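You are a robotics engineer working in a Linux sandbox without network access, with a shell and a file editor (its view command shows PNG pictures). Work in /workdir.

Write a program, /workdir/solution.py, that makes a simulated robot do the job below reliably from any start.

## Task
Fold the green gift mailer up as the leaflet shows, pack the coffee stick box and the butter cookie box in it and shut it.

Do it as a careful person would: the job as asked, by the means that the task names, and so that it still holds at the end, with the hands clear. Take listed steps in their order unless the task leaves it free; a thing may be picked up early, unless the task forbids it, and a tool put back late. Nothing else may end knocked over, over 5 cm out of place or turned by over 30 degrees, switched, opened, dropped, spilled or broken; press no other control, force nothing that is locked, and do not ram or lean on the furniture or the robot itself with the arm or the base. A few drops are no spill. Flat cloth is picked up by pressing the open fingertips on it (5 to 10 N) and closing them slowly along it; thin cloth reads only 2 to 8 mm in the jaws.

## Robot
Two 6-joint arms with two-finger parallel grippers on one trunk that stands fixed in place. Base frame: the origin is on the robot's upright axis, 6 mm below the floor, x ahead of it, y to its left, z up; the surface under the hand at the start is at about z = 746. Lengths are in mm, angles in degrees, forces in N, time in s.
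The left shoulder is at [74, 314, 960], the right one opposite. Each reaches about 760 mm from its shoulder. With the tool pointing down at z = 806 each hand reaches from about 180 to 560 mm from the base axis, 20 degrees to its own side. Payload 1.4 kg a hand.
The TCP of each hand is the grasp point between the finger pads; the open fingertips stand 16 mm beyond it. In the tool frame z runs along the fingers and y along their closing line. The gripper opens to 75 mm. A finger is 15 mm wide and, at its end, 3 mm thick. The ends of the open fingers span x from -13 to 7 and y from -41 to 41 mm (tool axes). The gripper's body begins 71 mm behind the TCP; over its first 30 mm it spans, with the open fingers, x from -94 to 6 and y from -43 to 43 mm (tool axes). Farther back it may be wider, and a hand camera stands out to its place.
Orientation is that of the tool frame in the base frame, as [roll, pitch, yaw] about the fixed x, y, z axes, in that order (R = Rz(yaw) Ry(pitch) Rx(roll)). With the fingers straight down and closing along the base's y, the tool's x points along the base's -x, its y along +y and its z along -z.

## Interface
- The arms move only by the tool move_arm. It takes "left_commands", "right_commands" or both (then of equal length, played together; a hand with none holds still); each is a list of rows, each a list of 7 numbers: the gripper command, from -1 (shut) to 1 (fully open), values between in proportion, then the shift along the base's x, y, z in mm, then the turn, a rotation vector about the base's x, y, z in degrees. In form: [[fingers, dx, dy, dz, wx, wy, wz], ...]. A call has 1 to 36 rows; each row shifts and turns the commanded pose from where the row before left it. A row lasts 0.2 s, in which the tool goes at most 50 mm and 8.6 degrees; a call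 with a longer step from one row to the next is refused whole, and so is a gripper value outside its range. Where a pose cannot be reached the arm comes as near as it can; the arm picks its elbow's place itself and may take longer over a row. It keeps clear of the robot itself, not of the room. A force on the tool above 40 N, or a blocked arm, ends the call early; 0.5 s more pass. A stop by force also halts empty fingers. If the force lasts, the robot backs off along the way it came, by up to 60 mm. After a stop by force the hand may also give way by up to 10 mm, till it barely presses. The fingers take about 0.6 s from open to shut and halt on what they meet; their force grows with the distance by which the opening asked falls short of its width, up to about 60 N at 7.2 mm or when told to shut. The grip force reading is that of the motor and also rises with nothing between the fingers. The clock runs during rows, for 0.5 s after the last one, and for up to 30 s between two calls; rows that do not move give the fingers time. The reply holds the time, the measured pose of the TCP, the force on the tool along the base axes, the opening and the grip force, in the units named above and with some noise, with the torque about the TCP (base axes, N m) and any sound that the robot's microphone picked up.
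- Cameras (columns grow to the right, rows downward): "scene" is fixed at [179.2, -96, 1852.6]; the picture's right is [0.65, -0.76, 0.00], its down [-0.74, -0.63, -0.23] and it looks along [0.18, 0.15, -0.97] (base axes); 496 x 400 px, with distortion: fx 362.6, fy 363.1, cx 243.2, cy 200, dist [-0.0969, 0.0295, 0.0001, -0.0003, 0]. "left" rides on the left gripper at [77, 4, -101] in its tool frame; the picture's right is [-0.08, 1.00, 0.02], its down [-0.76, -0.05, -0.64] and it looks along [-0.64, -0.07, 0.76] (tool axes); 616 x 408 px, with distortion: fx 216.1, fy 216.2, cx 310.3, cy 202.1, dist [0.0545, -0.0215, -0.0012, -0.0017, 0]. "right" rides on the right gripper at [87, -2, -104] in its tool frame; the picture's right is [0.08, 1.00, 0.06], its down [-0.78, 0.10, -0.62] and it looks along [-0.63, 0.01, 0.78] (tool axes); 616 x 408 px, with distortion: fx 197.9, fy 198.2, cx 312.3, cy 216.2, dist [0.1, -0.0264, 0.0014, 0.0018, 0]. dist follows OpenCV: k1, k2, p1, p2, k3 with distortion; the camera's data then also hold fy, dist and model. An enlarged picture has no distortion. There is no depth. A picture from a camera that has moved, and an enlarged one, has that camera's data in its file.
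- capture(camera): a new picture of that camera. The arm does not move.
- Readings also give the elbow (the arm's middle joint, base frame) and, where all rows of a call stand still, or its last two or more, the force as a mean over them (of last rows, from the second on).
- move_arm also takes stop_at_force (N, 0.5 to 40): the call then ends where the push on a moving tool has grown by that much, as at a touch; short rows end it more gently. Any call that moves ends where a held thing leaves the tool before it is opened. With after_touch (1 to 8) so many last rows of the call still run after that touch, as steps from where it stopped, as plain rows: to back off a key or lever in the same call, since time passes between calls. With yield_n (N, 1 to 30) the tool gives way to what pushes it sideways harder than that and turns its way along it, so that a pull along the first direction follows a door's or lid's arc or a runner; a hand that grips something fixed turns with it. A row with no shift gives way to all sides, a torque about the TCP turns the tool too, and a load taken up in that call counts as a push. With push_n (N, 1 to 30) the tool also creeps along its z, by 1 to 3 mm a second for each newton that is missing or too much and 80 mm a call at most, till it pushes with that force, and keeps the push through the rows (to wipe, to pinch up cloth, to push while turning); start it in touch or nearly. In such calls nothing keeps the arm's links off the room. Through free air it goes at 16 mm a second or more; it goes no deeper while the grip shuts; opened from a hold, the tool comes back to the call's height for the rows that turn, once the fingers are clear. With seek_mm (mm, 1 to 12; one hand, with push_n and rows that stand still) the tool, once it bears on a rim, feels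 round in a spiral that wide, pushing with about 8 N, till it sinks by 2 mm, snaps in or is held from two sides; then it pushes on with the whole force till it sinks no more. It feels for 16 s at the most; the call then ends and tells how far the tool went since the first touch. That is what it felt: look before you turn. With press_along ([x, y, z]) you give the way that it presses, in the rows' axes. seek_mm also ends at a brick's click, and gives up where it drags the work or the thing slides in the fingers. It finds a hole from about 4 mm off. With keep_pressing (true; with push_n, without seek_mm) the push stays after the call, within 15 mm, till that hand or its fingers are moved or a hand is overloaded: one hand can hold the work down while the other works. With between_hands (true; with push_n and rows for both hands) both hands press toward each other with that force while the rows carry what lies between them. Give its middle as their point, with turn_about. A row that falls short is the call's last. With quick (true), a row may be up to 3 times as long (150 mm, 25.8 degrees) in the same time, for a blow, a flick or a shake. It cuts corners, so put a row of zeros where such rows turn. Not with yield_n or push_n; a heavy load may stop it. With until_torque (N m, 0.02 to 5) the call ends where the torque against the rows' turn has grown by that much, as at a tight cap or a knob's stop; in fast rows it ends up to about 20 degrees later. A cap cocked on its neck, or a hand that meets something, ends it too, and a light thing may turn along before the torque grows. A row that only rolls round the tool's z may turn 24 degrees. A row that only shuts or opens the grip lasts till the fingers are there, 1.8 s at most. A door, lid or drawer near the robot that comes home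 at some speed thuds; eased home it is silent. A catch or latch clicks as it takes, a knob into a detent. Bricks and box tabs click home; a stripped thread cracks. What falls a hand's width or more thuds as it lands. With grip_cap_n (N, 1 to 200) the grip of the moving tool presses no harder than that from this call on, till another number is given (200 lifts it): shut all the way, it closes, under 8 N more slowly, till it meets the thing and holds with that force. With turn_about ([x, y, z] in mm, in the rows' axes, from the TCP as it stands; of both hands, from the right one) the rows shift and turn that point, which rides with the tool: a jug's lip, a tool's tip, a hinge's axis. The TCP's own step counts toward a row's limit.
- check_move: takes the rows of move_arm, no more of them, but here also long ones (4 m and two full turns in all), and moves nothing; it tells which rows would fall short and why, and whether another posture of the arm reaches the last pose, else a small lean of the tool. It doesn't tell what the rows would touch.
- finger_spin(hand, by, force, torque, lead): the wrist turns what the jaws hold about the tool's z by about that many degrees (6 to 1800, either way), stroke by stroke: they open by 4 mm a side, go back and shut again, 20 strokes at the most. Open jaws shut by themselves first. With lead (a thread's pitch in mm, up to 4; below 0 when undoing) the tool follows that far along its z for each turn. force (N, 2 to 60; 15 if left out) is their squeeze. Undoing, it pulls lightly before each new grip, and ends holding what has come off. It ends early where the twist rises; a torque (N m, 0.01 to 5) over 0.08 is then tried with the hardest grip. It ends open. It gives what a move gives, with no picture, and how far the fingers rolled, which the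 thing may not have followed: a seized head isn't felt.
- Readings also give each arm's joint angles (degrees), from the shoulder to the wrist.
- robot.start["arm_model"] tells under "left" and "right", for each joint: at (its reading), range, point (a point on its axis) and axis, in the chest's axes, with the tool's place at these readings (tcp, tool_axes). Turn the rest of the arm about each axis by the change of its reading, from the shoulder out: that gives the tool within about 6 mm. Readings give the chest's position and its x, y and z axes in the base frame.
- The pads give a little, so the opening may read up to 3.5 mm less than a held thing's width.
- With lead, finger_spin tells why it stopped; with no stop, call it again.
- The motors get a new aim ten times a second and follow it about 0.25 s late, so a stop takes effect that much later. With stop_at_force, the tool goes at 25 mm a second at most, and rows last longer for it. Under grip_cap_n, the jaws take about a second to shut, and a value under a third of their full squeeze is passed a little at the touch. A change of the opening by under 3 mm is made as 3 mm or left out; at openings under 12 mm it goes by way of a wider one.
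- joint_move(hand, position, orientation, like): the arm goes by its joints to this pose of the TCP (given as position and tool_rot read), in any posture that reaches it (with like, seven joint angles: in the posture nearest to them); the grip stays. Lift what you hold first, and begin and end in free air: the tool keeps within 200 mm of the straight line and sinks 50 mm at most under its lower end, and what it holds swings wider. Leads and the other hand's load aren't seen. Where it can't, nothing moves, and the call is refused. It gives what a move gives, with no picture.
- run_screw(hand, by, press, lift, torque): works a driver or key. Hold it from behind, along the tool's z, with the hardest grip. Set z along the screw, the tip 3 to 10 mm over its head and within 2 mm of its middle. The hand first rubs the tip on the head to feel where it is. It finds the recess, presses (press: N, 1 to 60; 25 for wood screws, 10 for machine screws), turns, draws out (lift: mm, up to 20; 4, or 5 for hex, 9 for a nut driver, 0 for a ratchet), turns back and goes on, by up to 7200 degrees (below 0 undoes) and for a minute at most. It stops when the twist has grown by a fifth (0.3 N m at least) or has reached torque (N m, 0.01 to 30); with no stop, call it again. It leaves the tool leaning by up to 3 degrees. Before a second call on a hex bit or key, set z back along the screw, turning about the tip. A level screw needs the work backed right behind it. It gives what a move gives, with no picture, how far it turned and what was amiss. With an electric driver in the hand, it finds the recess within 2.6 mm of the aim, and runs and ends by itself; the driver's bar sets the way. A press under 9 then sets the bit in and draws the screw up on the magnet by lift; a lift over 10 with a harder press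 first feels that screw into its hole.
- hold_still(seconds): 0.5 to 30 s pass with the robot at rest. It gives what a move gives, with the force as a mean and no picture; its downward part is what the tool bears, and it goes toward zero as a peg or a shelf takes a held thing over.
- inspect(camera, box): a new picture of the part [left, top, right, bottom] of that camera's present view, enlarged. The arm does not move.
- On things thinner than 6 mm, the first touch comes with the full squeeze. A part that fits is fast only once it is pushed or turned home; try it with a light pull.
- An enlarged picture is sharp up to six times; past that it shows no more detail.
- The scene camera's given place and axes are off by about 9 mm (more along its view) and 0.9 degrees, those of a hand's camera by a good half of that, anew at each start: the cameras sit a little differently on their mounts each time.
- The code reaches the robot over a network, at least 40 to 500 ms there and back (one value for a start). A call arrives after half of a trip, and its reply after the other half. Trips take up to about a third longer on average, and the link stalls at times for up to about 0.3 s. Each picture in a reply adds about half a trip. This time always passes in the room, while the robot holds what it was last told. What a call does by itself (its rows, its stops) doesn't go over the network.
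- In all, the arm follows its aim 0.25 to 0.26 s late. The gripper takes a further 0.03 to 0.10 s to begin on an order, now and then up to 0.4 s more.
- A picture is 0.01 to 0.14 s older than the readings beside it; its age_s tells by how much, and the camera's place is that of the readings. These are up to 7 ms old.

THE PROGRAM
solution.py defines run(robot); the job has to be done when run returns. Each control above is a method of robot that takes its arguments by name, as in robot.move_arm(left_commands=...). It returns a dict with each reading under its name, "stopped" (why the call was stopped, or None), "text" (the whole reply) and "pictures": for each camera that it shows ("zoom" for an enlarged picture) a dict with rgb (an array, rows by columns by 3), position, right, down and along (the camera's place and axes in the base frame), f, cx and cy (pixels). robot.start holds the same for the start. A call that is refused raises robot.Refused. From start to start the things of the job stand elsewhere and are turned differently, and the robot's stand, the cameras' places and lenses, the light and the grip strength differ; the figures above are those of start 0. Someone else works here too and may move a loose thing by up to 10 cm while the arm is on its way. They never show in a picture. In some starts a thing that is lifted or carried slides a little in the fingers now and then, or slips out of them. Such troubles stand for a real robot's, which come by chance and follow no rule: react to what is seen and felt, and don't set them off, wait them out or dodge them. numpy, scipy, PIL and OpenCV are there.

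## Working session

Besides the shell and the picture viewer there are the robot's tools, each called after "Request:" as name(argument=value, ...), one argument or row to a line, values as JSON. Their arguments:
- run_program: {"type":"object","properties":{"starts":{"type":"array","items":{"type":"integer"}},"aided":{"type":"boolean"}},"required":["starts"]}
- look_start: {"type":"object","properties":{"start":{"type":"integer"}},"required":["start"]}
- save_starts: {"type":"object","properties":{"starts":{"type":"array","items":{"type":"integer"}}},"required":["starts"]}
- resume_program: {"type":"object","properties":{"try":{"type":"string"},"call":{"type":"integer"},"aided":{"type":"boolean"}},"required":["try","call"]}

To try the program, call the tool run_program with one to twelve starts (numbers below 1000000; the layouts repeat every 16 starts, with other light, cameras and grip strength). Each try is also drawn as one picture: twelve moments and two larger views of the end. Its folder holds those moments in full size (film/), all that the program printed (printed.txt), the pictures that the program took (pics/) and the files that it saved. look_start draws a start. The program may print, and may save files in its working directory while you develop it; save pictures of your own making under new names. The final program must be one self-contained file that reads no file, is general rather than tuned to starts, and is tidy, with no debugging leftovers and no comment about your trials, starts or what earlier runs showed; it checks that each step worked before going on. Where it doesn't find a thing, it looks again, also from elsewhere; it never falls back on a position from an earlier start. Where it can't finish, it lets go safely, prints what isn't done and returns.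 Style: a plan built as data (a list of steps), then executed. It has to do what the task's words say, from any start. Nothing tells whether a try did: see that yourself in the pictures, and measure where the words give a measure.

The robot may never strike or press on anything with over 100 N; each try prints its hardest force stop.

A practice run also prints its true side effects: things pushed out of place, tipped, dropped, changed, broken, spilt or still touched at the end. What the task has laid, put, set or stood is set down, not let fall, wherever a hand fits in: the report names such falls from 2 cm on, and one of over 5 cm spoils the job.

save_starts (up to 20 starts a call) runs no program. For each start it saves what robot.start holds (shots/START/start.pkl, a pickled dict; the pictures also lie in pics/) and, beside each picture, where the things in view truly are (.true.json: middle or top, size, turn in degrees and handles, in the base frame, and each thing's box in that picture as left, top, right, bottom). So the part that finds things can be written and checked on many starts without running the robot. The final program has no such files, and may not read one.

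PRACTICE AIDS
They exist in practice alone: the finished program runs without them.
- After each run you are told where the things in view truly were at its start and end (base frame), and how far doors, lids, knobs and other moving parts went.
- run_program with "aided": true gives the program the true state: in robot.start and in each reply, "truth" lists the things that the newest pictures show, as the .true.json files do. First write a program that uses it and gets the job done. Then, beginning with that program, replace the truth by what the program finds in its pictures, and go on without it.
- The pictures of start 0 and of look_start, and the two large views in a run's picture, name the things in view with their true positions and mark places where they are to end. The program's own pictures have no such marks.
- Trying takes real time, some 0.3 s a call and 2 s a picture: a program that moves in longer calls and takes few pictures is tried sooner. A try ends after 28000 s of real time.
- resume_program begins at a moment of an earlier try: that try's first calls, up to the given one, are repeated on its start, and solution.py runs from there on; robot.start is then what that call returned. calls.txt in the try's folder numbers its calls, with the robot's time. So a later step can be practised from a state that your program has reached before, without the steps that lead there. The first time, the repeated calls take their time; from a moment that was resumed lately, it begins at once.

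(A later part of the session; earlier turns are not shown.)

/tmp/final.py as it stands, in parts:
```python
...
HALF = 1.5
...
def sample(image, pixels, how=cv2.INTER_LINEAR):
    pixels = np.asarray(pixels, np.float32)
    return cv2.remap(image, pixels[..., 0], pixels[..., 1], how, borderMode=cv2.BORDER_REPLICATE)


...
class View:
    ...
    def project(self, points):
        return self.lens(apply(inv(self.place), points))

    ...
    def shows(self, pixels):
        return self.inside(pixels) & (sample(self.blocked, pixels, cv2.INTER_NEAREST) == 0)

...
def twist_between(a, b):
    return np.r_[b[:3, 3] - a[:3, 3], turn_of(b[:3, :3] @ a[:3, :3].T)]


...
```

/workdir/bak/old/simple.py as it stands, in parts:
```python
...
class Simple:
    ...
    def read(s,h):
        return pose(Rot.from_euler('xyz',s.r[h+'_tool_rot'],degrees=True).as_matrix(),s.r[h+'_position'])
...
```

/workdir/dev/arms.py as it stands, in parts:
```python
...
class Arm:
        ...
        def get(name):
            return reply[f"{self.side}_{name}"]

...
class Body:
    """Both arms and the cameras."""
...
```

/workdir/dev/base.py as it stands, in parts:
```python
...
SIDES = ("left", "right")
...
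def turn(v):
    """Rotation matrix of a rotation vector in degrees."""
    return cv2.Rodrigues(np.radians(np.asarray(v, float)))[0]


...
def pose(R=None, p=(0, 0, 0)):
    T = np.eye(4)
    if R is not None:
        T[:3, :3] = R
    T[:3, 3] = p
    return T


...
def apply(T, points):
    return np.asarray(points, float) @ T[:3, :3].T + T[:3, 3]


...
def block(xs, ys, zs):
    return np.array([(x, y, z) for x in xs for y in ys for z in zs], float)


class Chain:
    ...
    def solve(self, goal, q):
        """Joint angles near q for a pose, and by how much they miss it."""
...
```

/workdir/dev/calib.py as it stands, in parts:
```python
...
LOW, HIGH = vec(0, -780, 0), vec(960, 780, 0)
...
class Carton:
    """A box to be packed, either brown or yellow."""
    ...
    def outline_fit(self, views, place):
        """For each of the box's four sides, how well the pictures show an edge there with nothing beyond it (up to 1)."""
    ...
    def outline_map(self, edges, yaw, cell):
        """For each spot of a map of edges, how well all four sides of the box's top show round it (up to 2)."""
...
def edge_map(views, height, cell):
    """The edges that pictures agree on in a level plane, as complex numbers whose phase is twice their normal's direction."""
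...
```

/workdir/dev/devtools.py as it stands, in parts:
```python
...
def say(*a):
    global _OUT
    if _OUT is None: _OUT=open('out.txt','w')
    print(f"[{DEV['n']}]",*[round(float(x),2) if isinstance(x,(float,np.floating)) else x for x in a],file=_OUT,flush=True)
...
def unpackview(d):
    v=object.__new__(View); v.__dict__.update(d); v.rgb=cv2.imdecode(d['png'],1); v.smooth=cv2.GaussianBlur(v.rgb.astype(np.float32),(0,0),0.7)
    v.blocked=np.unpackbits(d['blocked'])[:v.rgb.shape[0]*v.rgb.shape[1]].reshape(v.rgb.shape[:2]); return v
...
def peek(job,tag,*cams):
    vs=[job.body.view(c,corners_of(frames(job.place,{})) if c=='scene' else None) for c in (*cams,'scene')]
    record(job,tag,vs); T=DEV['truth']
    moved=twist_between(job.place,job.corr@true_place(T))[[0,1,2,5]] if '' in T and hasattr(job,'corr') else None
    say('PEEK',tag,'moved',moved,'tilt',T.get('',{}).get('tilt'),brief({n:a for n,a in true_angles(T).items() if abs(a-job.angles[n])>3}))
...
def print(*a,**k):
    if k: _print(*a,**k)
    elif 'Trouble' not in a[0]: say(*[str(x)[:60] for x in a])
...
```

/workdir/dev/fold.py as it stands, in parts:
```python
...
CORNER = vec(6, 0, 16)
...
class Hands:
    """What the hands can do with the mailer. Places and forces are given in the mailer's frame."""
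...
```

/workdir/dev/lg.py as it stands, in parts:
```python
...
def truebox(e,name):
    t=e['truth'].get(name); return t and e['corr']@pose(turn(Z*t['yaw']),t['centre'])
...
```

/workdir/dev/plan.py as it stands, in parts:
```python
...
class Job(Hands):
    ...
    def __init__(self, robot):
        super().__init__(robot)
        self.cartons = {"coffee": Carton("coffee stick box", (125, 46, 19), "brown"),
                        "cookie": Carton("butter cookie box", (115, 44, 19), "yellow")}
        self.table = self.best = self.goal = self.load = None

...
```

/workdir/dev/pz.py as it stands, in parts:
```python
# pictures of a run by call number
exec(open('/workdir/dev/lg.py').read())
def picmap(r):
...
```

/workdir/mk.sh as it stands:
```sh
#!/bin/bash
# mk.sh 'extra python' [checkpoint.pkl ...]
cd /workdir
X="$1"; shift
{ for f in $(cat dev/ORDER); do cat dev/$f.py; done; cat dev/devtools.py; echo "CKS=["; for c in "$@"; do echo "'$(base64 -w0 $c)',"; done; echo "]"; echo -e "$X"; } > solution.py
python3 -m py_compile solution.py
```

```bash
cd /workdir; cat > /tmp/cand.py <<'E'
exec(open('/workdir/dev/lg.py').read())
DATA=pickle.load(open('/tmp/surveys.pkl','rb'))
C={"coffee": Carton("coffee stick box", (125, 46, 19), "brown"),"cookie": Carton("butter cookie box", (115, 44, 19), "yellow")}
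R=[]
for r,e in DATA:
    vs=[unpackview(d) for d in e['views']]
    ar=[cv2.morphologyEx(view.smooth, cv2.MORPH_CLOSE, np.ones((101, 101))) for view in vs]
    table=e['place'][2,3]-HALF
    edges = edge_map(vs, table + 19, 3)
    T={k:truebox(e,c.name) for k,c in C.items()}
    for k,c in C.items():
        maps = np.array([c.outline_map(edges, yaw, 3) for yaw in range(0, 180, 4)]); worth=maps.max(0)
        for i in range(6):
            _, score, _, (column, row) = cv2.minMaxLoc(worth)
            cv2.circle(worth, (column, row), 13, -2, -1)
            P = pose(turn(Z * 4 * maps[:, row, column].argmax()), LOW + (3 * row, 3 * column, table + c.size[2] / 2))
            spots = apply(P, block(np.linspace(-0.8, 0.8, 15), np.linspace(-0.6, 0.6, 5), (1,)) * c.size / 2)
            L=[]
            for view,around in zip(vs,ar):
                pixels = view.project(spots)[None]
                L.append((1 - (sample(view.smooth, pixels) + 3) / (sample(around, pixels) + 3))[view.shows(pixels)])
            d={kk:np.linalg.norm(t[:2,3]-P[:2,3]) for kk,t in T.items() if t is not None}
            lab=min(d,key=d.get) if d else None
            R.append(dict(r=r,tag=e['tag'],n=e['n'],k=k,i=i,score=score,P=P,lab=lab,d=d.get(lab,999),lack=np.vstack(L).mean(0),nv=sum(len(l) for l in L)/75,fit=c.outline_fit(vs,P)))
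pickle.dump(R,open('/tmp/cand.pkl','wb'))
E
time python3 /tmp/cand.py 2>&1 | tail -3
cat > /tmp/cand2.py <<'E'
import pickle,numpy as np
np.set_printoptions(precision=2,suppress=True)
R=pickle.load(open('/tmp/cand.pkl','rb'))
def show(c): print(c['r'],c['tag'][0],c['k'],c['i'],round(c['score'],2),c['P'][:2,3],c['lab'],round(c['d']),c['lack'],round(c['lack'][1]/c['lack'][2],2),'nv',round(c['nv'],1))
print('false'); [show(c) for c in sorted((c for c in R if c['d']>25),key=lambda c:-c['score'])[:14]]
print('true low'); [show(c) for c in sorted((c for c in R if c['d']<25 and c['lab']==c['k']),key=lambda c:c['score'])[:10]]
P=np.array([c['P'][:2,3] for c in R if c['d']<25 and c['lab']==c['k']]); print(P.min(0),P.max(0))
print(sorted(set((int(round(np.hypot(x-74,abs(y)-314))),x,y) for x,y in P.tolist()))[-12:])
E
python3 /tmp/cand2.py
```

```text
false
053_start64 s coffee 2 0.74 [510. 339.] coffee 43 [0.5  0.57 0.65] 0.89 nv 4.0
073_start224 s coffee 2 0.71 [489. 357.] coffee 43 [0.45 0.51 0.53] 0.97 nv 4.0
053_start52 s coffee 2 0.56 [ 957. -780.] cookie 724 [0.46 0.57 0.66] 0.86 nv 3.0
057_start85 r cookie 2 0.56 [711. -18.] cookie 254 [0.76 0.67 0.74] 0.91 nv 1.3
073_start235 s cookie 2 0.56 [453. 408.] coffee 45 [0.44 0.5  0.59] 0.86 nv 4.3
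057_start85 r cookie 2 0.56 [711. -18.] cookie 254 [0.76 0.67 0.74] 0.91 nv 1.3
073_start235 s coffee 2 0.55 [453. 411.] coffee 42 [0.46 0.52 0.61] 0.86 nv 4.3
073_start224 s cookie 2 0.55 [801. -93.] cookie 377 [0.78 0.71 0.79] 0.9 nv 2.0
053_start64 s cookie 2 0.55 [825.  42.] coffee 447 [0.58 0.52 0.6 ] 0.86 nv 2.0
053_start64 s cookie 3 0.55 [507. 333.] coffee 49 [0.44 0.51 0.58] 0.88 nv 3.9
052_start62 s cookie 2 0.54 [ 864. -105.] cookie 324 [0.75 0.64 0.76] 0.84 nv 2.2
057_start85 r coffee 2 0.53 [711. -18.] cookie 254 [0.74 0.66 0.73] 0.9 nv 1.4
057_start85 r coffee 2 0.53 [711. -18.] cookie 254 [0.74 0.66 0.72] 0.91 nv 1.4
058_start85 s cookie 2 0.53 [711. -15.] cookie 257 [0.8  0.71 0.78] 0.91 nv 1.3
true low
073_start236 s coffee 2 0.33 [384. 552.] coffee 1 [0.36 0.52 0.63] 0.83 nv 1.1
065_start109 r cookie 1 0.59 [ 612. -339.] cookie 4 [0.21 0.22 0.68] 0.32 nv 3.0
066_start109 r cookie 1 0.63 [ 609. -339.] cookie 4 [0.2  0.21 0.68] 0.3 nv 3.0
057_start91 r cookie 1 0.68 [ 579. -297.] cookie 9 [0.19 0.3  0.69] 0.43 nv 3.6
057_start91 r cookie 1 0.7 [ 579. -297.] cookie 9 [0.19 0.29 0.68] 0.43 nv 3.6
057_start91 r cookie 1 0.7 [ 579. -297.] cookie 9 [0.19 0.29 0.68] 0.42 nv 3.7
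057_start91 r cookie 1 0.7 [ 579. -297.] cookie 9 [0.19 0.29 0.68] 0.43 nv 3.6
057_start91 r cookie 0 0.72 [ 579. -297.] cookie 9 [0.18 0.29 0.69] 0.43 nv 3.6
057_start91 r cookie 0 0.73 [ 579. -297.] cookie 9 [0.19 0.29 0.69] 0.42 nv 3.6
065_start107 r cookie 1 0.74 [ 579. -294.] cookie 5 [0.07 0.15 0.61] 0.24 nv 3.4
[ 285. -417.] [642. 564.]
[(505, 579.0, -297.0), (505, 579.0, -294.0), (508, 552.0, -141.0), (511, 543.0, 516.0), (524, 561.0, 507.0), (536, 609.0, -339.0), (539, 612.0, -339.0), (562, 618.0, -174.0), (562, 618.0, -171.0), (565, 621.0, -171.0), (580, 639.0, -183.0), (582, 642.0, -189.0)]
real	3m35.239s
user	3m30.334s
sys	0m5.455s
```

```bash
cd /workdir; cat dev/fold.py
```

```text
# ---------------------------------------------------------------- handling the mailer

CORNER = vec(6, 0, 16)
HOLD = 18.0
UPRIGHT_LID, ROUND_LID = 240, 320
DOUBLE_WALL = {"outer": 90.0, "top": 82.0, "inner": 98.0, "front ear": 90.0, "back ear": 90.0}


def attitude(camera, lean=0.0, toward=X, tilt=0.0):
    """Tool axes: fingers down, the hand's top leaning toward its camera and then tilted toward another side."""
    return turn(cross(Z, toward) * tilt) @ turn(cross(Z, camera) * lean) @ axes(-Z, camera)


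def finger(R, toward, gap):
    """The end of the finger that stands on the given side, in the tool frame."""
    return CORNER + np.sign(R[:, 1] @ toward) * (gap / 2 + 1.1) * Y


def springs_to(angle):
    """Where a crease comes to rest once it has been folded so far."""
    return 0.56 * (angle - 8)


class Hinge:
    """Polar places about a crease: `out` points along the panel at no angle, `up` the way that it folds."""

    def __init__(self, origin, out, up):
        self.origin, self.out, self.up = np.asarray(origin, float), out, up

    def along(self, angle):
        return cos(angle) * self.out + sin(angle) * self.up

    def ahead(self, angle):
        return self.along(angle + 90)

    def point(self, angle, radius, behind=HALF):
        return self.origin + radius * self.along(angle) - behind * self.ahead(angle)


class Hands:
    """What the hands can do with the mailer. Places and forces are given in the mailer's frame."""

    def __init__(self, robot):
        self.body, self.place = Body(robot), pose(p=BEFORE)
        self.angles, self.unsure = dict.fromkeys(CREASES, 0.0), {}
        self.holding, self.pinched, self.retries = {}, {}, 0

    def at(self, point, R, gap=None, force=(0, 0, 0), tip=CORNER):
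        T = self.place @ pose(R, np.asarray(point, float) - R @ tip)
        return Station(T, gap, self.place[:3, :3] @ np.asarray(force, float), tip)

    def tip(self, side, tip=CORNER):
        return apply(inv(self.place) @ self.body.arms[side].tool, tip)

    def hinge(self, name, x=0.0, y=0.0):
        """The crease of a panel as it now lies, at the place along it that the flat blank has at x or y."""
        panel = PANELS[name]
        T = frames(np.eye(4), self.angles)[panel.parent]
        return Hinge(apply(T, panel.pivot + (x, y, 0)), T[:3, :3] @ cross(Z, panel.axis), T[:3, 2])

    def move(self, side, stations, speed=20.0, **options):
        self.body.move(speed, **options, **{side: stations})

    def reach(self, side, station, height):
        """Takes a free hand over the given height to a station."""
        self.body.travel(self.place[2, 3] + height, **{side: station})
        self.body.settle(side)

    def aside(self, *sides, height=100, shift=(0, 0, 0)):
        """Takes hands to where they look at the mailer from its sides, not both along the plane of its front wall."""
        x = {"left": -80 if "front" in self.unsure else -25, "right": -25}
        self.body.travel(self.place[2, 3] + height, **{
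            side: self.at((vec(x[side], 215, 120) + shift) * (1, sign(side), 1), attitude(-X, 8, sign(side) * Y, 33), 0)
            for side in sides})

    def wide(self, side, T):
        """A pose moved out to the hand's own side, so far that the hand can turn without meeting the upright lid."""
        lacking = (self.angles["back"] > 45) * max(ROUND_LID - sign(side) * apply(inv(self.place) @ T, TIP)[1], 0)
        return pose(p=sign(side) * lacking * self.place[:3, 1]) @ T

    def skirt(self, side, station, height):
        """Takes a hand over the given height and round the upright lid to a station."""
        level = self.place[2, 3] + height
        if self.angles["back"] > 45:
            start, over = self.body.arms[side].station.raised(level), station.raised(level)
            self.move(side, [start, Station(self.wide(side, start.T))], 30)
            self.body.travel(level, **{side: Station(self.wide(side, over.T), station.gap)})
            self.move(side, [over, station], 30)
        self.reach(side, station, height)

    def clears_mailer(self, T):
        """Whether the open hand keeps off the mailer's raised parts with the tool at this pose."""
        points = np.vstack([apply(P, PANELS[name].points) for name, P in frames(self.place, self.angles).items()])
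        points = apply(inv(T), points[points[:, 2] > self.place[2, 3] + 10])
        return not any(((points > piece.min(0) - 10) & (points < piece.max(0) + 10)).all(1).any()
                       for piece in hand_pieces(WIDE) + CAMERA_PIECES)

    def look(self, busy=None):
        """Measures where the mailer lies, and the creases that may have changed, with all cameras that are free."""
        free = [side for side in SIDES if side not in (busy, *self.holding, *self.pinched)]
        for shift in ((0, 0, 0), (-30, 50, 50), (20, 90, 20)):
            if free:
                self.aside(*free, shift=shift)
            outline = corners_of(frames(self.place, self.angles))
            views = [self.body.view(camera, None if any(shift) else outline).find_card(self.place[:3, 3])
                     for camera in ("scene", *free)]
            for far in (False, True):
                sighting = Sighting(views, self.place, self.angles)
                share = sighting.measure(self.unsure, far)
                judge(self, sighting, share)  # dev
                if share > 0.42:
                    self.place, self.angles, self.unsure = sighting.place, sighting.angles, {}
                    return True
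        raise Trouble("the mailer cannot be made out")

    def hold(self, side, point, height, R=None):
        """Presses the mailer onto the table, the hand tilted out of the other one's way."""
        point, R = vec(*point, HALF)[:3], attitude(-X, 0, sign(side) * Y, 36) if R is None else R
        self.reach(side, self.at(point + 7 * Z, R, 0, tip=TIP), height)
        self.holding[side] = self.at(point - 2 * Z, R, 0, -HOLD * Z, TIP)
        self.move(side, [self.at(point - 2 * Z, R, tip=TIP), self.holding[side]], 5)

    def push(self, side, station, speed):
        """Moves a hand that pushes on the mailer. If the other one holds it down, that one leans against the push."""
        held = self.holding.get(other(side))
        brace = {other(side): [Station(held.T, None, held.push[:3] - vec(0.6, 0.6, 0) * station.push[:3])]} if held else {}
        self.body.move(speed, **{side: [station]}, **brace)

    def let_go(self, *sides, gap=None, rise=30):
        """Ends the hands' push, opens them and draws them back along their fingers."""
        tools = {side: self.body.arms[side].tool for side in sides}
        for side in sides:
            self.holding.pop(side, None)
            self.pinched.pop(side, None)
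        self.body.move(**{side: [Station(T)] for side, T in tools.items()})
        self.body.move(12, **{side: [Station(T, gap), Station(T @ pose(p=-Z * rise))] for side, T in tools.items()})

    def follow(self, side, path, speed=9.0, more=0.5):
        """Pushes along a path of (point, axes, opening, tip, way, expected force, other forces), harder where the hand lags."""
        arm = self.body.arms[side]
        for point, R, gap, tip, way, force, *besides in path:
            for _ in range(3):
                self.push(side, self.at(point, R, gap, max(force + more, 0) * way + sum(besides), tip), speed)
                push, off = self.place[:3, :3] @ way, point - self.tip(side, tip)
                say('  fol', point, -off, force + more, arm.opening)
                lag = off @ way
                if np.linalg.norm(off - min(lag, 0) * way) > 30:
                    raise Trouble(f"the {side} hand is off its path")
                more = float(np.clip(more + 0.7 * lag / (push @ arm.compliance() @ push), -min(force, 3), 4))
                if lag < 6 or more == 4:
                    break
        return more

    def pinch(self, side, panel, grip, height, approach=45, thickness=2 * HALF):
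        """Takes a panel by its faces. `grip` is the tool's pose on the flat blank."""
        T = frames(self.place, self.angles)[panel] @ grip
        self.reach(side, Station(T @ pose(p=-approach * Z), 30), height)
        self.move(side, [Station(T, 30)], 15)
        self.body.settle(side)
        self.move(side, [Station(T, 0)] * 3, squeeze=60)
        self.body.wait(0.5)
        self.pinched[side] = (panel, grip)
        say('   pinched', self.body.arms[side].opening)
        if not 0.27 * thickness < self.body.arms[side].opening < thickness + 3:
            raise Trouble(f"the {side} hand missed the {panel}")

    def pinching(self, side, angles, press=0.0, on=(0, 0)):
        """The station of a pinching hand for these angles, as it presses a point of the floor onto the table."""
        panel, grip = self.pinched[side]
        T = frames(self.place, angles)[panel] @ grip
        return Station(T, 0, -press * Z, apply(inv(T) @ self.place, (*on, 0)))

    def bend(self, side, goals, press, on):
        """Takes the pinched panel along as creases turn to their goals."""
        count = max(math.ceil(sum(abs(goal - self.angles[name]) for name, goal in goals.items()) / 6), 1)
        path = [self.pinching(side, {n: a + (goals.get(n, a) - a) * k / count for n, a in self.angles.items()}, press, on)
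                for k in range(count + 1)]
        self.move(side, path[:1])
        self.body.play({side: path[1:]}, 36)
        self.angles.update(goals)

    def drag(self, press, lean, **ways):
        """Presses fingertips on a thing and takes it along, as each hand named follows its points in the base frame."""
        def station(side, k, rise, force=(0, 0, 0)):
            inward = self.body.arms[side].inward(ways[side][k])
            R = attitude(sign(side) * Y, lean, unit(inward), np.interp(np.linalg.norm(inward), (380, 600, 690), (0, 38, 58)))
            return Station(pose(R, ways[side][k] + rise * Z - R @ CORNER), 0, force, CORNER)

        def lag(side, k):
            return (ways[side][k] - apply(self.body.arms[side].tool, CORNER)) * (1, 1, 0)

        self.body.travel(self.place[2, 3] + 85, **{side: station(side, 0, 10) for side in ways})
        self.body.settle(*ways, within=2)
        self.holding = {side: station(side, 0, -2, -press * Z) for side in ways}
        self.body.move(5, **{side: [station(side, 0, -2), self.holding[side]] for side in ways})
        more = {side: np.zeros(3) for side in ways}
        for k in [*range(1, min(map(len, ways.values())) - 1), *[-1] * 5]:
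            pulls = {side: more[side] + 0.4 * press * lag(side, k) / max(np.linalg.norm(lag(side, k)), 10) for side in ways}
            self.body.move(16, **{side: [station(side, k, -2, pulls[side] - press * Z)] for side in ways})
            more = {side: np.clip(more[side] + 0.07 * lag(side, k), -3, 3) for side in ways}
            if k == -1 and max(np.linalg.norm(lag(side, k)) for side in ways) < 4:
                break
        self.let_go(*ways)

    def pry(self, side, hinge, length, rest, camera, lean, tilt, height):
        """Lifts a panel with one hand: one finger presses beside the crease, the other takes the cut edge along."""
        span = length * cos(rest) + HALF * sin(rest)
        gap = min(WIDE, span + 20)
        heel = hinge.origin + (span + 3.4 - gap) * hinge.out + HALF * Z
        squeeze, press = ((13, 17), (17, 22))[self.retries % 2]

        def station(angle, rise, force=0.0, share=0.0, asked=gap, width=gap):
            R = attitude(camera, lean, -hinge.out, angle)
            tip = finger(R, -hinge.out, width)
            return Station(self.at(heel + rise * Z, R, tip=tip).T, asked, -force * Z, tip * vec(1, 1 - 2 * share, 1))

        self.reach(side, station(-4.5, 8), height)
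        self.move(side, [station(-4.5, 0), station(-3.5, -1, press, 0.25)], 4)
        self.move(side, [station(-3.5, -1, press, 0.15, span - 6, gap - 5)] * 2, squeeze=squeeze)
        self.body.wait(0.5)
        caught = self.body.arms[side].opening - span  # dev
        self.body.play({side: [station(a, -1, press, -0.1, span - 6, gap - 5 - a / 10) for a in np.linspace(1, tilt, 5)]}, 36)
        say('  PRY', length, round(rest), (squeeze, press), caught, self.body.arms[side].opening - span)
        self.move(side, [station(tilt, -1, 5), station(tilt, 0), station(tilt - 10, 15)])

    def fold_over(self, side, hinge, length, rest, goal, camera, lean, tilt, most):
        """Gets the shut fingers behind a raised edge and folds its panel so far over that it springs back upright."""
        R = attitude(camera, lean, hinge.out, tilt)
        tip = finger(R, -hinge.out, 2.2)

        def place(angle, back=0.0):
            point = hinge.point(angle, length) + back * hinge.out - 15 * hinge.along(max(angle, 79.5 - tilt))
            return vec(*point[:2], max(point[2], 2))

        def way(angle):
            """The push is aimed inward where the hand may jump ahead, and no steeper than the panel gets."""
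            return hinge.ahead(np.interp(angle, (0, 50, 70, 105, 130, 150), (0, 50, 85, 117, 130, 150)))

        self.reach(side, self.at(place(rest, 9 + 15 * sin(10 + tilt)), R, 0, tip=tip), 80)
        self.follow(side, [(place(a), R, 0, tip, way(a), most * (a - rest) / (goal - rest)) for a in spaced(rest, goal, 14)])
        self.body.wait(3)
        peek(self, 'over', side)  # dev
        self.move(side, [self.at(place(goal - 4), R, tip=tip)])
        self.move(side, [self.at(place(a), R, tip=tip) for a in (140, 125, 105, 85, 70)], 12)
        self.let_go(side, rise=45)
        self.aside(side)
        self.let_go(other(side), rise=45)

    def pinch_front_ear(self, side):
        """Takes a front ear from above, and tells how far the wrist can roll with it."""
        s, ear = sign(side), f"{side} front ear"

        def possible(grip, angle):
            return self.body.arms[side].reaches(frames(self.place, {"front": 84, ear: angle})[ear] @ grip)

        grips = [tip_at((-54 - 28, s * (85 + 38), 0), X, way * Y) for way in (-s, s)]
        grip = grips[0] if possible(grips[0], self.angles[ear]) else grips[1]
        self.pinch(side, ear, grip, 80)
        return max((angle for angle in range(42, 163, 4) if possible(grip, angle)), default=self.angles[ear])

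    def roll_front_ear(self, side):
        """Rolls the hand with a pinched front ear, so far that the ear springs back to a right angle."""
        ear, on = f"{side} front ear", (-50, sign(side) * 55)
        most = self.pinch_front_ear(side)
        self.bend(side, {"front": 80}, 8, on)
        self.bend(side, {ear: most}, 8, on)
        self.body.wait(3)
        self.bend(side, {ear: 0.58 * most}, 8, on)
        self.bend(side, {"front": 91}, 4, on)
        self.let_go(side, gap=30, rise=55)

    def holds_back(self, side):
        return side in self.pinched and self.pinched[side][0] == f"{side} back ear" and self.body.arms[side].opening > 0.8

    def raise_back(self, last):
        """Raises the back wall hand over hand by its standing ears. The hand `last` is left holding it."""
        for side, lean, goal in ((last, 24, 27), (other(last), 19, 60), (last, 20, 87)):
            s, ear, lean = sign(side), f"{side} back ear", lean - self.angles["back"]
            if self.angles["back"] < goal - 5:
                self.unsure = {"back": (0, 96), "lid": (-3, 9), ear: (60, 108)}
                if not self.holds_back(side):
                    grip = tip_at((54 + 28, s * (85 + 30), 0), vec(sin(lean), -s * cos(lean), 0), -X, (-3, 0, 5))
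                    self.pinch(side, ear, grip, 90)
                self.bend(side, {ear: 70}, 6, (45, s * 70))
                if other(side) in self.pinched:
                    self.let_go(other(side), gap=30, rise=60)
                    self.angles[f"{other(side)} back ear"] = 86.0
                self.bend(side, {"back": goal}, 8, (45, s * 70))
                self.unsure = {"back": (goal - 15, goal + 8), "lid": (-3, 9), f"{other(side)} back ear": (69, 99)}
                self.look()
                self.pinched[side] = (ear, inv(frames(self.place, self.angles)[ear]) @ self.body.arms[side].aim)

    def square_ear(self, side):
        """Pushes a back ear in over the floor, where its lower edge does not hold the side flap down."""
        s, ear = sign(side), self.hinge(f"{side} back ear", x=54 + 30)
        R = attitude(-X, 40, s * Y, 25)
        before, square = (self.at(ear.point(90, 42) + s * out * Y, R, 0, tip=finger(R, -s * Y, 2.2)) for out in (30, 0))
        self.reach(side, before, 90)
        self.move(side, [square], 8)
        self.body.settle(side, within=1.5)
        say('  squared', self.tip(side))
        self.move(side, [before])

    def curl(self, side, lean):
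        """Curls a side flap up and over the ears with one finger, while the other one pushes its outer wall upright.

        The other hand rocks the mailer to let the fingers under the flap. The lean keeps the hand off the lid's wing."""
        s = sign(side)
        outer = Hinge((-18, s * 88, 0), s * Y, Z)

        def step(wall, curl, tilt, gap, overlap=17):
            whole = wall + curl
            crease = outer.point(wall, 63.2, 0) + 6.9 * outer.along(wall + curl / 2)
            point = crease + 60 * outer.along(whole) - 2.5 * outer.ahead(whole) - overlap * outer.along(max(whole, 79.5 - tilt))
            R = attitude(-X, np.interp(whole, (60, 148), (24, lean)), s * Y, tilt)
            force = np.interp(whole, (0, 100, 124, 138, 185, 240), (0, 1.2, 1.6, 2.2, 2.0, 4))
            return vec(*point[:2], max(point[2], 2)), R, gap, finger(R, -s * Y, gap), outer.ahead(min(whole, 180)), force

        holder, on = other(side), (20, -s * 50)
        level = self.pinching(holder, self.angles)
        rest = vec(self.angles[f"{side} outer"], self.angles[f"{side} top"] + self.angles[f"{side} inner"])
        raised = vec(88, 36) + vec(-8, 32) * np.clip((rest[1] - 8) / 40, 0, 1)
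        if 2 * rest[0] + rest[1] < 22:
            rocked = about(apply(self.place, (0, -s * 89.5, -HALF)), self.place[:3, 0], s * 6.5) @ level.T
            self.move(holder, [level, Station(rocked)], 10)
            rest = vec(7, 8)
        path = [step(wall, curl, 40, np.interp(wall + curl, (57, 99), (0, 74)), np.interp(wall + curl, (15, 62), (17, 22)))
                for wall, curl in (rest + (raised - rest) * k for k in (0, *np.linspace(0.1, 1, 8)))]
        path += [(*step(*row), -s * 1.5 * Y) for row in (
            (*(raised + (90, 62)) / 2, 40, 62, 21), (90, 62, 40, 48, 21), (90, 72, 38, 46, 21), (90, 82, 32, 46, 20),
            (90, 93, 25, 46, 19), (90, 105, 16, 45, 18), (90, 120, 9, 42, 17), (90, 135, 6, 38, 16), (90, 150, 5, 32, 15))]
        point, R, gap, tip = path[0][:4]
        self.reach(side, self.at(point + 25 * outer.along(max(rest.sum() - 90, 0)), R, gap, tip=tip), 90)
        more = self.follow(side, path[:1])
        peek(self, 'rocked', side)  # dev
        self.holding[holder] = self.pinching(holder, self.angles, 12, on)
        self.move(holder, [level, self.holding[holder]], 10)
        self.body.clicks = 0
        self.follow(side, path[1:], 12, more)
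        peek(self, 'curled', side)  # dev

    def seat(self, side):
        """Squeezes the double wall, eases the grip and slides down it till both its tabs have clicked into their slots.

        Unless the other hand holds the back wall up, it makes room for the wrist."""
        s, arm = sign(side), self.body.arms[side]

        def pinch(gap, squeeze, press, tilt=0):
            R = attitude(-X, 23, s * Y, tilt)
            station = self.at((-12, s * 90.6, 18), R, gap, -press * Z, finger(R, s * Y, 20 if tilt else 10))
            self.move(side, [station] * 2, 6, squeeze=squeeze)
            say('  seat', 20 if tilt else 10, tilt, round(gap) or squeeze, press, arm.opening, self.tip(side))

        for tilt in (5, 8, 10):
            if arm.opening > 13:
                pinch(0, 60, 2, tilt)
        if other(side) in self.pinched and not self.holds_back(other(side)):
            self.let_go(other(side), gap=30, rise=60)
        for row in ((0, 60, 2), (0, 60, 2), (0, 15, 8), (0, 15, 16), (0, 11, 18), (0, 11, 0), (12.5, 60, 0)) * 3:
            pinch(*row)
            if not 6 < arm.opening < 17:
                raise Trouble(f"the {side} side wall did not roll over")
            if self.body.clicks >= 2:
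                break
        pinch(0, 60, 4)
        self.pinched[side] = ("floor", inv(self.place) @ arm.aim)

    def press_wall(self, side):
        """Presses on the top of a rolled side wall, to drive its tabs into their slots."""
        self.hold(side, (-5, sign(side) * 84, 65.3), 90, attitude(-X, 30, sign(side) * Y, 20))
        self.let_go(side)

    def hold_wall(self, side):
        """Holds a locked side wall, and the tray by it, right where it stands."""
        R = attitude(-X, 23)
        grip = pose(R, vec(-12, sign(side) * 84.6, 24) - R @ CORNER)
        if side not in self.pinched:
            self.pinch(side, "floor", grip, 100, 55, 10)
        self.pinched[side] = ("floor", pose(p=(self.tip(side) - apply(grip, CORNER)) * (1, 0, 1)) @ grip)
        self.move(side, [self.pinching(side, self.angles)])

    def hold_tuck(self, side):
        s = sign(side)
        self.pinch(side, "tuck", tip_at((248, s * 25, 0), (-cos(40), -s * sin(40), 0), s * Y), UPRIGHT_LID, 55)
        self.bend(side, {}, 6, (50, s * 10))

    def swing_wing(self, side, most):
        """Swings a wing of the upright lid round with one finger, pinches it toward the lid and lets it spring back."""
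        s, wing = sign(side), self.hinge(f"{side} wing", x=170)
        R, rest = attitude(-s * Y, -45), self.angles[f"{side} wing"]

        def step(angle):
            gap = float(np.interp(angle, (120, 145), (50, 31)))
            return wing.point(angle, 37, 2.5), R, gap, finger(R, -X, gap), wing.ahead(angle), min((angle - rest) / 12, 2.6)

        point, _, gap, tip = step(rest - 22)[:4]
        self.reach(side, self.at((point[0], s * 155, point[2]), R, gap, tip=tip), 110)
        self.move(side, [self.at(point, R, tip=tip)])
        self.follow(side, [step(angle) for angle in spaced(rest, 145, 20)], 12)
        gap = 3 + 37 * sin(most)
        self.move(side, [self.at(wing.point(180, 37 * -cos(most), -2.6), R, gap, tip=finger(R, X, gap))] * 3, 8, squeeze=60)
        self.body.wait(1)
        self.move(side, [self.at(step(angle)[0], R, 50, tip=tip) for angle in (120, 90, 60)]
                  + [self.at((25, s * 155, point[2]), R, tip=tip)], 15)

    def roll_tuck(self, side):
        """Rolls the hand with the pinched tuck flap as far as the wrist goes."""
        arm = self.body.arms[side]
        most = max(a for a in range(50, 100, 2) if arm.reaches(self.pinching(side, {**self.angles, "tuck": a}).T))
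        self.bend(side, {"tuck": most}, 0, (54, 0))
        self.body.wait(3)
        self.bend(side, {"tuck": springs_to(most)}, 0, (54, 0))
        self.let_go(side, gap=30, rise=55)

    def draw_lid(self, side):
        """One finger draws the lid down by its tuck flap and steers that in, while the other comes to press the lid home."""
        s, rest = sign(side), vec(self.angles["lid"], self.angles["tuck"])

        def spot(panel, x, lid, tuck):
            return apply(frames(np.eye(4), {**self.angles, "lid": lid, "tuck": tuck})[panel], (x, s * 15, -2.5))

        def draw(lid, tuck):
            R, point = attitude(s * Y, 40), spot("tuck", 256, lid, tuck)
            ways = np.degrees([spot("tuck", 256, lid + 1, tuck) - point, spot("tuck", 256, lid, tuck + 1) - point])
            moments = (260, 190) * np.clip(((lid, tuck) - rest) / 35, 0, 1)
            return point, R, 50, np.linalg.pinv(ways) @ moments, finger(R, -X, 50)

        def press(lid, tilt, gap, tucking):
            R = attitude(s * Y, 40, -X, tilt)
            return spot("lid", 172, lid, 0), R, gap, finger(R, X, gap), vec(-cos(lid), 0, -sin(lid)), 4, tucking * X

        self.reach(side, self.at(*draw(rest[0], rest[1] - 15)), UPRIGHT_LID - 15)
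        more = np.zeros(3)
        for row in (rest, rest + (11, 4), rest + (22, 8), (33, rest[1] + 15), (37, 68), (40, 82), (43, 96), (47, 108), (51, 115)):
            point, R, gap, force, tip = draw(*row)
            for _ in range(3):
                self.push(side, self.at(point, R, gap, force + more, tip), 12)
                lag = (point - self.tip(side, tip)) * (1, 0, 1)
                say('  draw', vec(*row), -lag, force, more)
                more = np.clip(more + lag * (0.1, 0, 0.2), -3, 3)
                if np.linalg.norm(lag) < 5:
                    break
        more = self.follow(side, [press(lid, lid - 50, 50, 5.5) for lid in (54, 58, 62, 66)], 12)
        peek(self, 'tucked', side)  # dev
        self.follow(side, [press(*row) for row in ((70, 12, 56, 2), (75, 2, 62, 0), (81, -6, 68, 0), (87, -10, 72, 0),
                                                   (92, -10, 72, 0), (96, -10, 72, 0))], 12, more)
        self.body.wait(20)
        self.let_go(side, rise=40)
```

```bash
cd /workdir; grep -E 'STEP|goal|draw near|aside|BOX|TROUBLE|NOTE|  off|box butter.* (0\.[6-9]|1\.)' runs/073_start235/out.txt | cut -c1-150 | grep -v -E 'STEP (1[0-9]|[0-4]) ' | tail -50
```

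```text
[66] STEP 5 survey the table try 1 time 107.8 real 79
[76] box butter cookie box [ 621. -171.  752.] 100.0 1.07
[76] goal [432.   9.] 6.0 drift [0.1 8.5] crowding 6.32
[77] STEP 6 get the coffee box out of the way try 1 time 123.7 real 94
[78] STEP 7 get the cookie box out of the way try 1 time 125.0 real 95
[79] STEP 8 slide the blank before the robot try 1 time 126.3 real 96
[82]   off [ -35.1 -111.4  -30.6]
[106]   off [-13.5 -14.   -5.6]
[107] STEP 8 slide the blank before the robot try 2 time 165.6 real 147
[110]   off [-13.5 -14.   -5.6]
[123]   off [-4.7 -4.9 -2.2]
[124] STEP 9 calibrate the left arm try 1 time 190.7 real 171
[480] STEP 20 straighten the blank try 1 time 745.7 real 751
[484]   off [ 16.8 -10.1  -3.4]
[498]   off [ 2.9 -3.1 -1.3]
[499] STEP 21 raise and lock the left side wall try 1 time 771.8 real 776
[594] NOTE None {'heard': 'click, click'}
[602] STEP 22 raise and lock the right side wall try 1 time 907.9 real 1003
[655] NOTE None {'heard': 'click, click'}
[661] STEP 23 straighten the tray try 1 time 982.9 real 1146
[661]   off [ 2.8 -8.1 -2.6]
[667]   off [ 3.1 -8.  -2.8]
[668] STEP 24 pack the coffee box try 1 time 991.8 real 1154
[668]   off [ 3.1 -8.  -2.8]
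[668]   off [ 3.1 -8.  -2.8]
[675] BOX coffee 0.66 [ 99.  414.2   5. ] err [ 1.3 -3.1 -3.  -0. ] 0
[689]   off [ 3.1 -7.8 -2.8]
[689]   off [ 3.1 -7.8 -2.8]
[699] BOX coffee 0.84 [ 4. -0. 11.] err [ 1.  -1.1  0.  -0.1] 0
[705] STEP 25 pack the cookie box try 1 time 1046.5 real 1201
[705]   off [ 6.7 -7.2 -3. ]
[705]   off [ 6.7 -7.2 -3. ]
[705] draw near [ 621.  -171.   761.5] [ -55.9 -117.4    0. ]
[724] STEP 25 pack the cookie box try 2 time 1073.8 real 1217
[724]   off [ 6.7 -7.2 -3. ]
[724]   off [ 6.7 -7.2 -3. ]
[734] box butter cookie box [435.  27. 752.] 100.0 0.81
[734] box butter cookie box [ 618. -171.  752.] 96.0 0.79
[734] draw near [ 618.  -171.   761.5] [ -55.2 -117.7    0. ]
[753] STEP 25 pack the cookie box try 3 time 1118.5 real 1246
[753]   off [ 6.7 -7.2 -3. ]
[753]   off [ 6.7 -7.2 -3. ]
[763] box butter cookie box [435.  27. 752.] 100.0 0.81
[763] box butter cookie box [ 618. -171.  752.] 96.0 0.81
[763] draw near [ 618.  -171.   761.5] [ -55.2 -117.7    0. ]
[778] STEP 25 pack the cookie box try 4 time 1158.1 real 1274
```

```bash
cd /workdir; grep -E 'goal|blank|  off' runs/073_start223/out.txt | cut -c1-150; sed -n '/STEP 21/,$p' runs/073_start223/out.txt | grep -v ' fol ' | cut -c1-170 | head -60
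```

```text
[42] STEP 2 find the blank try 1 time 49.4 real 35
[45] blank scene 0.91 [380.4  11.7 744. ] -7.18
[64] blank scene 0.92 [380.5  12.2 744. ] -7.19
[83] blank scene 0.92 [380.5  11.9 744. ] -7.19
[94] goal [360.   5.] 0.0 drift [  8.2 -23.2] crowding 0.0
[97] STEP 8 slide the blank before the robot try 1 time 139.1 real 106
[100] blank scene 0.92 [380.7  12.  744. ] -7.17
[100]   off [-12.2 -29.9   7.2]
[114] blank scene 0.92 [372.3 -10.4 744. ] -1.79
[114]   off [-4.1 -7.8  1.8]
[151] blank scene 0.92 [372.4 -10.3 744. ] -1.79
[188] blank scene 0.93 [372.3 -10.2 744. ] -1.8
[462] STEP 20 straighten the blank try 1 time 686.0 real 686
[466]   off [18.1 -2.9  2.5]
[483]   off [ 7.  -1.   0.2]
[484] STEP 21 raise and lock the left side wall try 1 time 713.1 real 714
[494]    pinched 1.9
[501] LOOK 0.78 moved [ 0.2 -1.1  0.1] err [0.9 0.3 0.  0.1] back 25/26 lid 2/0 Lbe 91/nan
[510]    pinched 2.1
[519] LOOK 0.86 moved [ 2.5 -1.9  0.3] err [ 2.3 -1.4  0.  -0.3] back 61/60 lid 0/0 Rbe 74/nan
[526]    pinched 1.9
[535] LOOK 0.82 moved [-2.   0.3  1.1] err [ 0.5 -0.1  0.  -0. ] back 86/86 lid 1/0 Lbe 74/nan
[539]   squared [15.  88.8 32.1]
[548] PEEK rocked moved [ 4.6 -4.5  8.  -0.4] tilt 5 front=91 Router=5
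[570] PEEK curled moved [ -5.4 -11.5   0.    7.1] tilt 0 front=91 Lbe=90 Louter=90 Ltop=99 Linner=46 Rfe=95 Rbe=79
[572]   seat 20 5 60 2 15.1 [-9.3 73.2 29.7]
[573]   seat 20 8 60 2 13.8 [-9.  73.6 29.7]
[574]   seat 20 10 60 2 13.7 [-8.8 73.7 30.1]
[576]   seat 10 0 60 2 12.0 [-9.9 73.  30. ]
[577]   seat 10 0 60 2 11.8 [-9.9 73.2 30. ]
[578]   seat 10 0 15 8 11.8 [-10.5  74.1  28.9]
[580]   seat 10 0 15 16 11.8 [-10.6  74.6  28.4]
[581]   seat 10 0 11 18 12.0 [-10.3  75.1  27.2]
[583]   seat 10 0 11 0 12.0 [-7.5 75.3 29.2]
[584] NOTE None {'left hand out of reach, approached as far as the arm can': "row 1 (row 1: the arm can't take that pose from this posture; short by 0.0 mm and 4.0 degree
[584] TROUBLE a move ended early: left hand out of reach, approached as far as the arm can: row 1 (row 1: the arm can't take that pose from this posture; short by 0.0 mm 
[587] PEEK trouble moved [-1.2 -8.6  0.   4.1] tilt 0 Lbe=90 Louter=90 Ltop=70 Linner=105 Lwing=-3 Rbe=76
[592] LOOK 0.6 moved [-0.7 -9.4  4.1] err [ 0.6 -0.5  0.  -0.2] back 86/87 Louter 54/nan Ltop 61/71 Linner 70/104 Rbe 70/76!
[593] STEP 21 raise and lock the left side wall try 2 time 847.1 real 944
[594] NOTE None {'left hand out of reach, approached as far as the arm can': "row 8 (row 8: the arm would meet the robot's body; short by 12.0 mm and 0.0 degrees)"}
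[594] TROUBLE a move ended early: left hand out of reach, approached as far as the arm can: row 8 (row 8: the arm would meet the robot's body; short by 12.0 mm and 0.0 de
[597] PEEK trouble moved [-0.6  0.8  0.   0. ] tilt 0 Lbe=90 Louter=90 Ltop=71 Linner=103 Rbe=76
[602] LOOK 0.59 moved [ 0.9 -0.3 -0.1] err [ 1.5 -0.9  0.  -0.2] back 86/88 Louter 54/90 Ltop 60/71 Linner 72/nan Rbe 70/76!
[603] STEP 21 raise and lock the left side wall try 3 time 858.8 real 968
[604] NOTE None {'left hand out of reach, approached as far as the arm can': "row 8 (row 8: the arm would meet the robot's body; short by 14.0 mm and 0.0 degrees)"}
[604] TROUBLE a move ended early: left hand out of reach, approached as far as the arm can: row 8 (row 8: the arm would meet the robot's body; short by 14.0 mm and 0.0 de
[607] PEEK trouble moved [-1.6  1.1  0.   0.2] tilt 0 Lbe=90 Louter=90 Ltop=72 Linner=102 Rbe=76
[607] STOPPED
[607] END real 975
```

```bash
cd /workdir
sed -n 578,590p runs/073_start223/calls.txt | cut -c1-250; sed -n 704,724p runs/073_start235/calls.txt | cut -c1-200; grep -h "short by" runs/*/out.txt | grep NOTE | sed -E 's/^\[[0-9]+\] NOTE //; s/out of reach, approached as far as the arm can//' | cut -c1-170 | tail -40; cat dev/base.py | sed -n '/class Chain/,$p'
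```

```text
578 829.0 s move_arm
579 830.2 s move_arm
580 831.2 s move_arm
581 832.4 s move_arm
582 833.5 s move_arm
583 834.7 s move_arm
584 837.0 s move_arm
585 837.3 s capture
586 837.6 s capture
587 838.0 s inspect
588 839.1 s move_arm
589 842.3 s move_arm
590 844.7 s move_arm
704 1044.8 s inspect
705 1046.5 s hold_still
706 1048.2 s move_arm
707 1052.9 s move_arm
708 1053.9 s move_arm
709 1055.2 s move_arm
710 1056.4 s move_arm
711 1057.7 s move_arm
712 1059.0 s move_arm
713 1060.2 s move_arm
714 1061.5 s move_arm
715 1062.7 s move_arm
716 1063.9 s move_arm
717 1065.2 s move_arm
718 1066.4 s move_arm
719 1067.5 s move_arm
720 1068.5 s move_arm
721 1069.5 s move_arm
722 1070.8 s move_arm
723 1072.4 s move_arm
724 1073.8 s hold_still
NOTE None {'right hand ': 'row 4 (row 4: joint 4 at its end (1 is at the shoulder); short by 11.0 mm and 0.0 degrees)'}
None {'right hand ': "row 4 (row 4: the arm would meet the robot's body; short by 4.0 mm and 2.0 degrees)"}
None {'left hand ': "row 6 (row 6: the arm would meet the robot's body; short by 7.0 mm and 1.0 degrees)"}
None {'right hand ': 'row 1 (row 1: the arm would meet the other arm; short by 9.0 mm and 2.0 degrees)'}
None {'right hand ': "row 3 (row 3: the arm would meet the robot's body; short by 24.0 mm and 2.0 degrees)"}
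None {'left hand ': "row 1 (row 1: the arm would meet the robot's body; short by 4.0 mm and 0.0 degrees)"}
None {'left hand ': "row 1 (row 1: the arm would meet the robot's body; short by 7.0 mm and 2.0 degrees)"}
None {'left hand ': "row 1 (row 1: the arm would meet the robot's body; short by 14.0 mm and 2.0 degrees)"}
None {'right hand ': "row 2 (row 2: the arm would meet the robot's body; short by 7.0 mm and 1.0 degrees)"}
None {'right hand ': "row 2 (row 2: the arm would meet the robot's body; short by 7.0 mm and 0.0 degrees)"}
None {'right hand ': "row 2 (row 2: the arm would meet the robot's body; short by 11.0 mm and 2.0 degrees)"}
None {'right hand ': "row 2 (row 2: the arm would meet the robot's body; short by 9.0 mm and 0.0 degrees)"}
None {'right hand ': "row 1 (row 1: the arm would meet the robot's body; short by 16.0 mm and 4.0 degrees)"}
None {'right hand ': "row 2 (row 2: the arm would meet the robot's body; short by 13.0 mm and 0.0 degrees)"}
None {'right hand ': "row 1 (row 1: the arm would meet the robot's body; short by 15.0 mm and 3.0 degrees)"}
None {'right hand ': "row 2 (row 2: the arm would meet the robot's body; short by 7.0 mm and 0.0 degrees)"}
None {'right hand ': 'row 1 (row 1: the arm would meet the other arm; short by 10.0 mm and 1.0 degrees)'}
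None {'left hand ': 'row 1 (row 1: the arm would meet the other arm; short by 18.0 mm and 3.0 degrees)'}
None {'left hand ': 'row 1 (row 1: the arm would meet the other arm; short by 46.0 mm and 4.0 degrees)'}
None {'left hand ': "row 1 (row 1: the arm can't take that pose from this posture; short by 0.0 mm and 4.0 degrees)"}
None {'left hand ': "row 8 (row 8: the arm would meet the robot's body; short by 12.0 mm and 0.0 degrees)"}
None {'left hand ': "row 8 (row 8: the arm would meet the robot's body; short by 14.0 mm and 0.0 degrees)"}
class Chain:
    """Forward and inverse kinematics of one arm."""
    USED = [0, 1, 3, 4, 5, 6]
    STRAIGHT_ELBOW = 20

    def __init__(self, start, side):
        model = start["arm_model"][side]
        self.chest = pose(np.array(start["chest axes"], float).T, start["chest position"])
        self.at = np.array(model["at"])[self.USED]
        self.low, self.high = (np.array(model["range"])[self.USED] + (1, -1)).T
        self.low[2] = self.STRAIGHT_ELBOW
        self.point = np.array(model["point"])[self.USED]
        self.axis = np.array([unit(model["axis"][i]) for i in self.USED])
        self.tool = pose(Rot.from_matrix(np.array(model["tool_axes"]).T).as_matrix(), model["tcp"])

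    def forward(self, q):
        """The tool's pose, and a point on each joint's axis and its direction."""
        T, points, directions = self.chest, [], []
        for point, axis, change in zip(self.point, self.axis, q - self.at):
            points.append(T[:3, :3] @ point + T[:3, 3])
            directions.append(T[:3, :3] @ axis)
            T = T @ about(point, axis, change)
        return T @ self.tool, np.array(points), np.array(directions)

    def jacobian(self, q):
        """The tool's pose and its change (mm, degrees) for a degree of each joint."""
        T, points, directions = self.forward(q)
        return T, np.vstack([np.radians(np.cross(directions, T[:3, 3] - points)).T, directions.T])

    def solve(self, goal, q):
        """Joint angles near q for a pose, and by how much they miss it."""
        weight = vec(1, 1, 1, 3, 3, 3)
        for _ in range(40):
            T, J = self.jacobian(q)
            miss = np.r_[goal[:3, 3] - T[:3, 3], turn_of(goal[:3, :3] @ T[:3, :3].T)] * weight
            if np.linalg.norm(miss) < 0.05:
                break
            J = J * weight[:, None]
            step = np.linalg.solve(J.T @ J + (0.02 + 0.05 * np.linalg.norm(miss)) * np.eye(6), J.T @ miss)
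            moved = np.clip(q + step * min(1, 25 / np.abs(step).max()), self.low, self.high)
            if np.abs(moved - q).max() < 1e-3:
                break
            q = moved
        return q, np.linalg.norm(miss)
```

```bash
cd /workdir; cat > /tmp/extra.py <<'E'
MAX_TROUBLE=0;MAX_TRY={"pack the cookie":1}
_call=Body.call
def call(self,paths,options):
    try:
        return _call(self,paths,options)
    finally:
        if DEV['n']>545:
            for s in paths:
                a=self.arms[s]; say('   call',s[0],len(paths[s]),'tip',apply(a.tool,CORNER),'aim-tool',twist_between(a.tool,a.aim),'sent-read',twist_between(a.reading,a.sent),'qs',a.chain.solve(a.sent,a.q)[0],'F',np.array(self.reply[s+'_contact_force']))
            if any('reach' in k for k in self.reply): say(self.reply['text'],a.chain.low,a.chain.high)
Body.call=call
_lg=Hands.let_go
def let_go(self,*sides,**k):
    if DEV['n']>705: peek(self,'dragged',*SIDES)
    return _lg(self,*sides,**k)
Hands.let_go=let_go
E
./mk.sh "$(cat /tmp/extra.py)" runs/073_start223/ck_484.pkl runs/073_start235/ck_705.pkl
```

```text
(no output)
```

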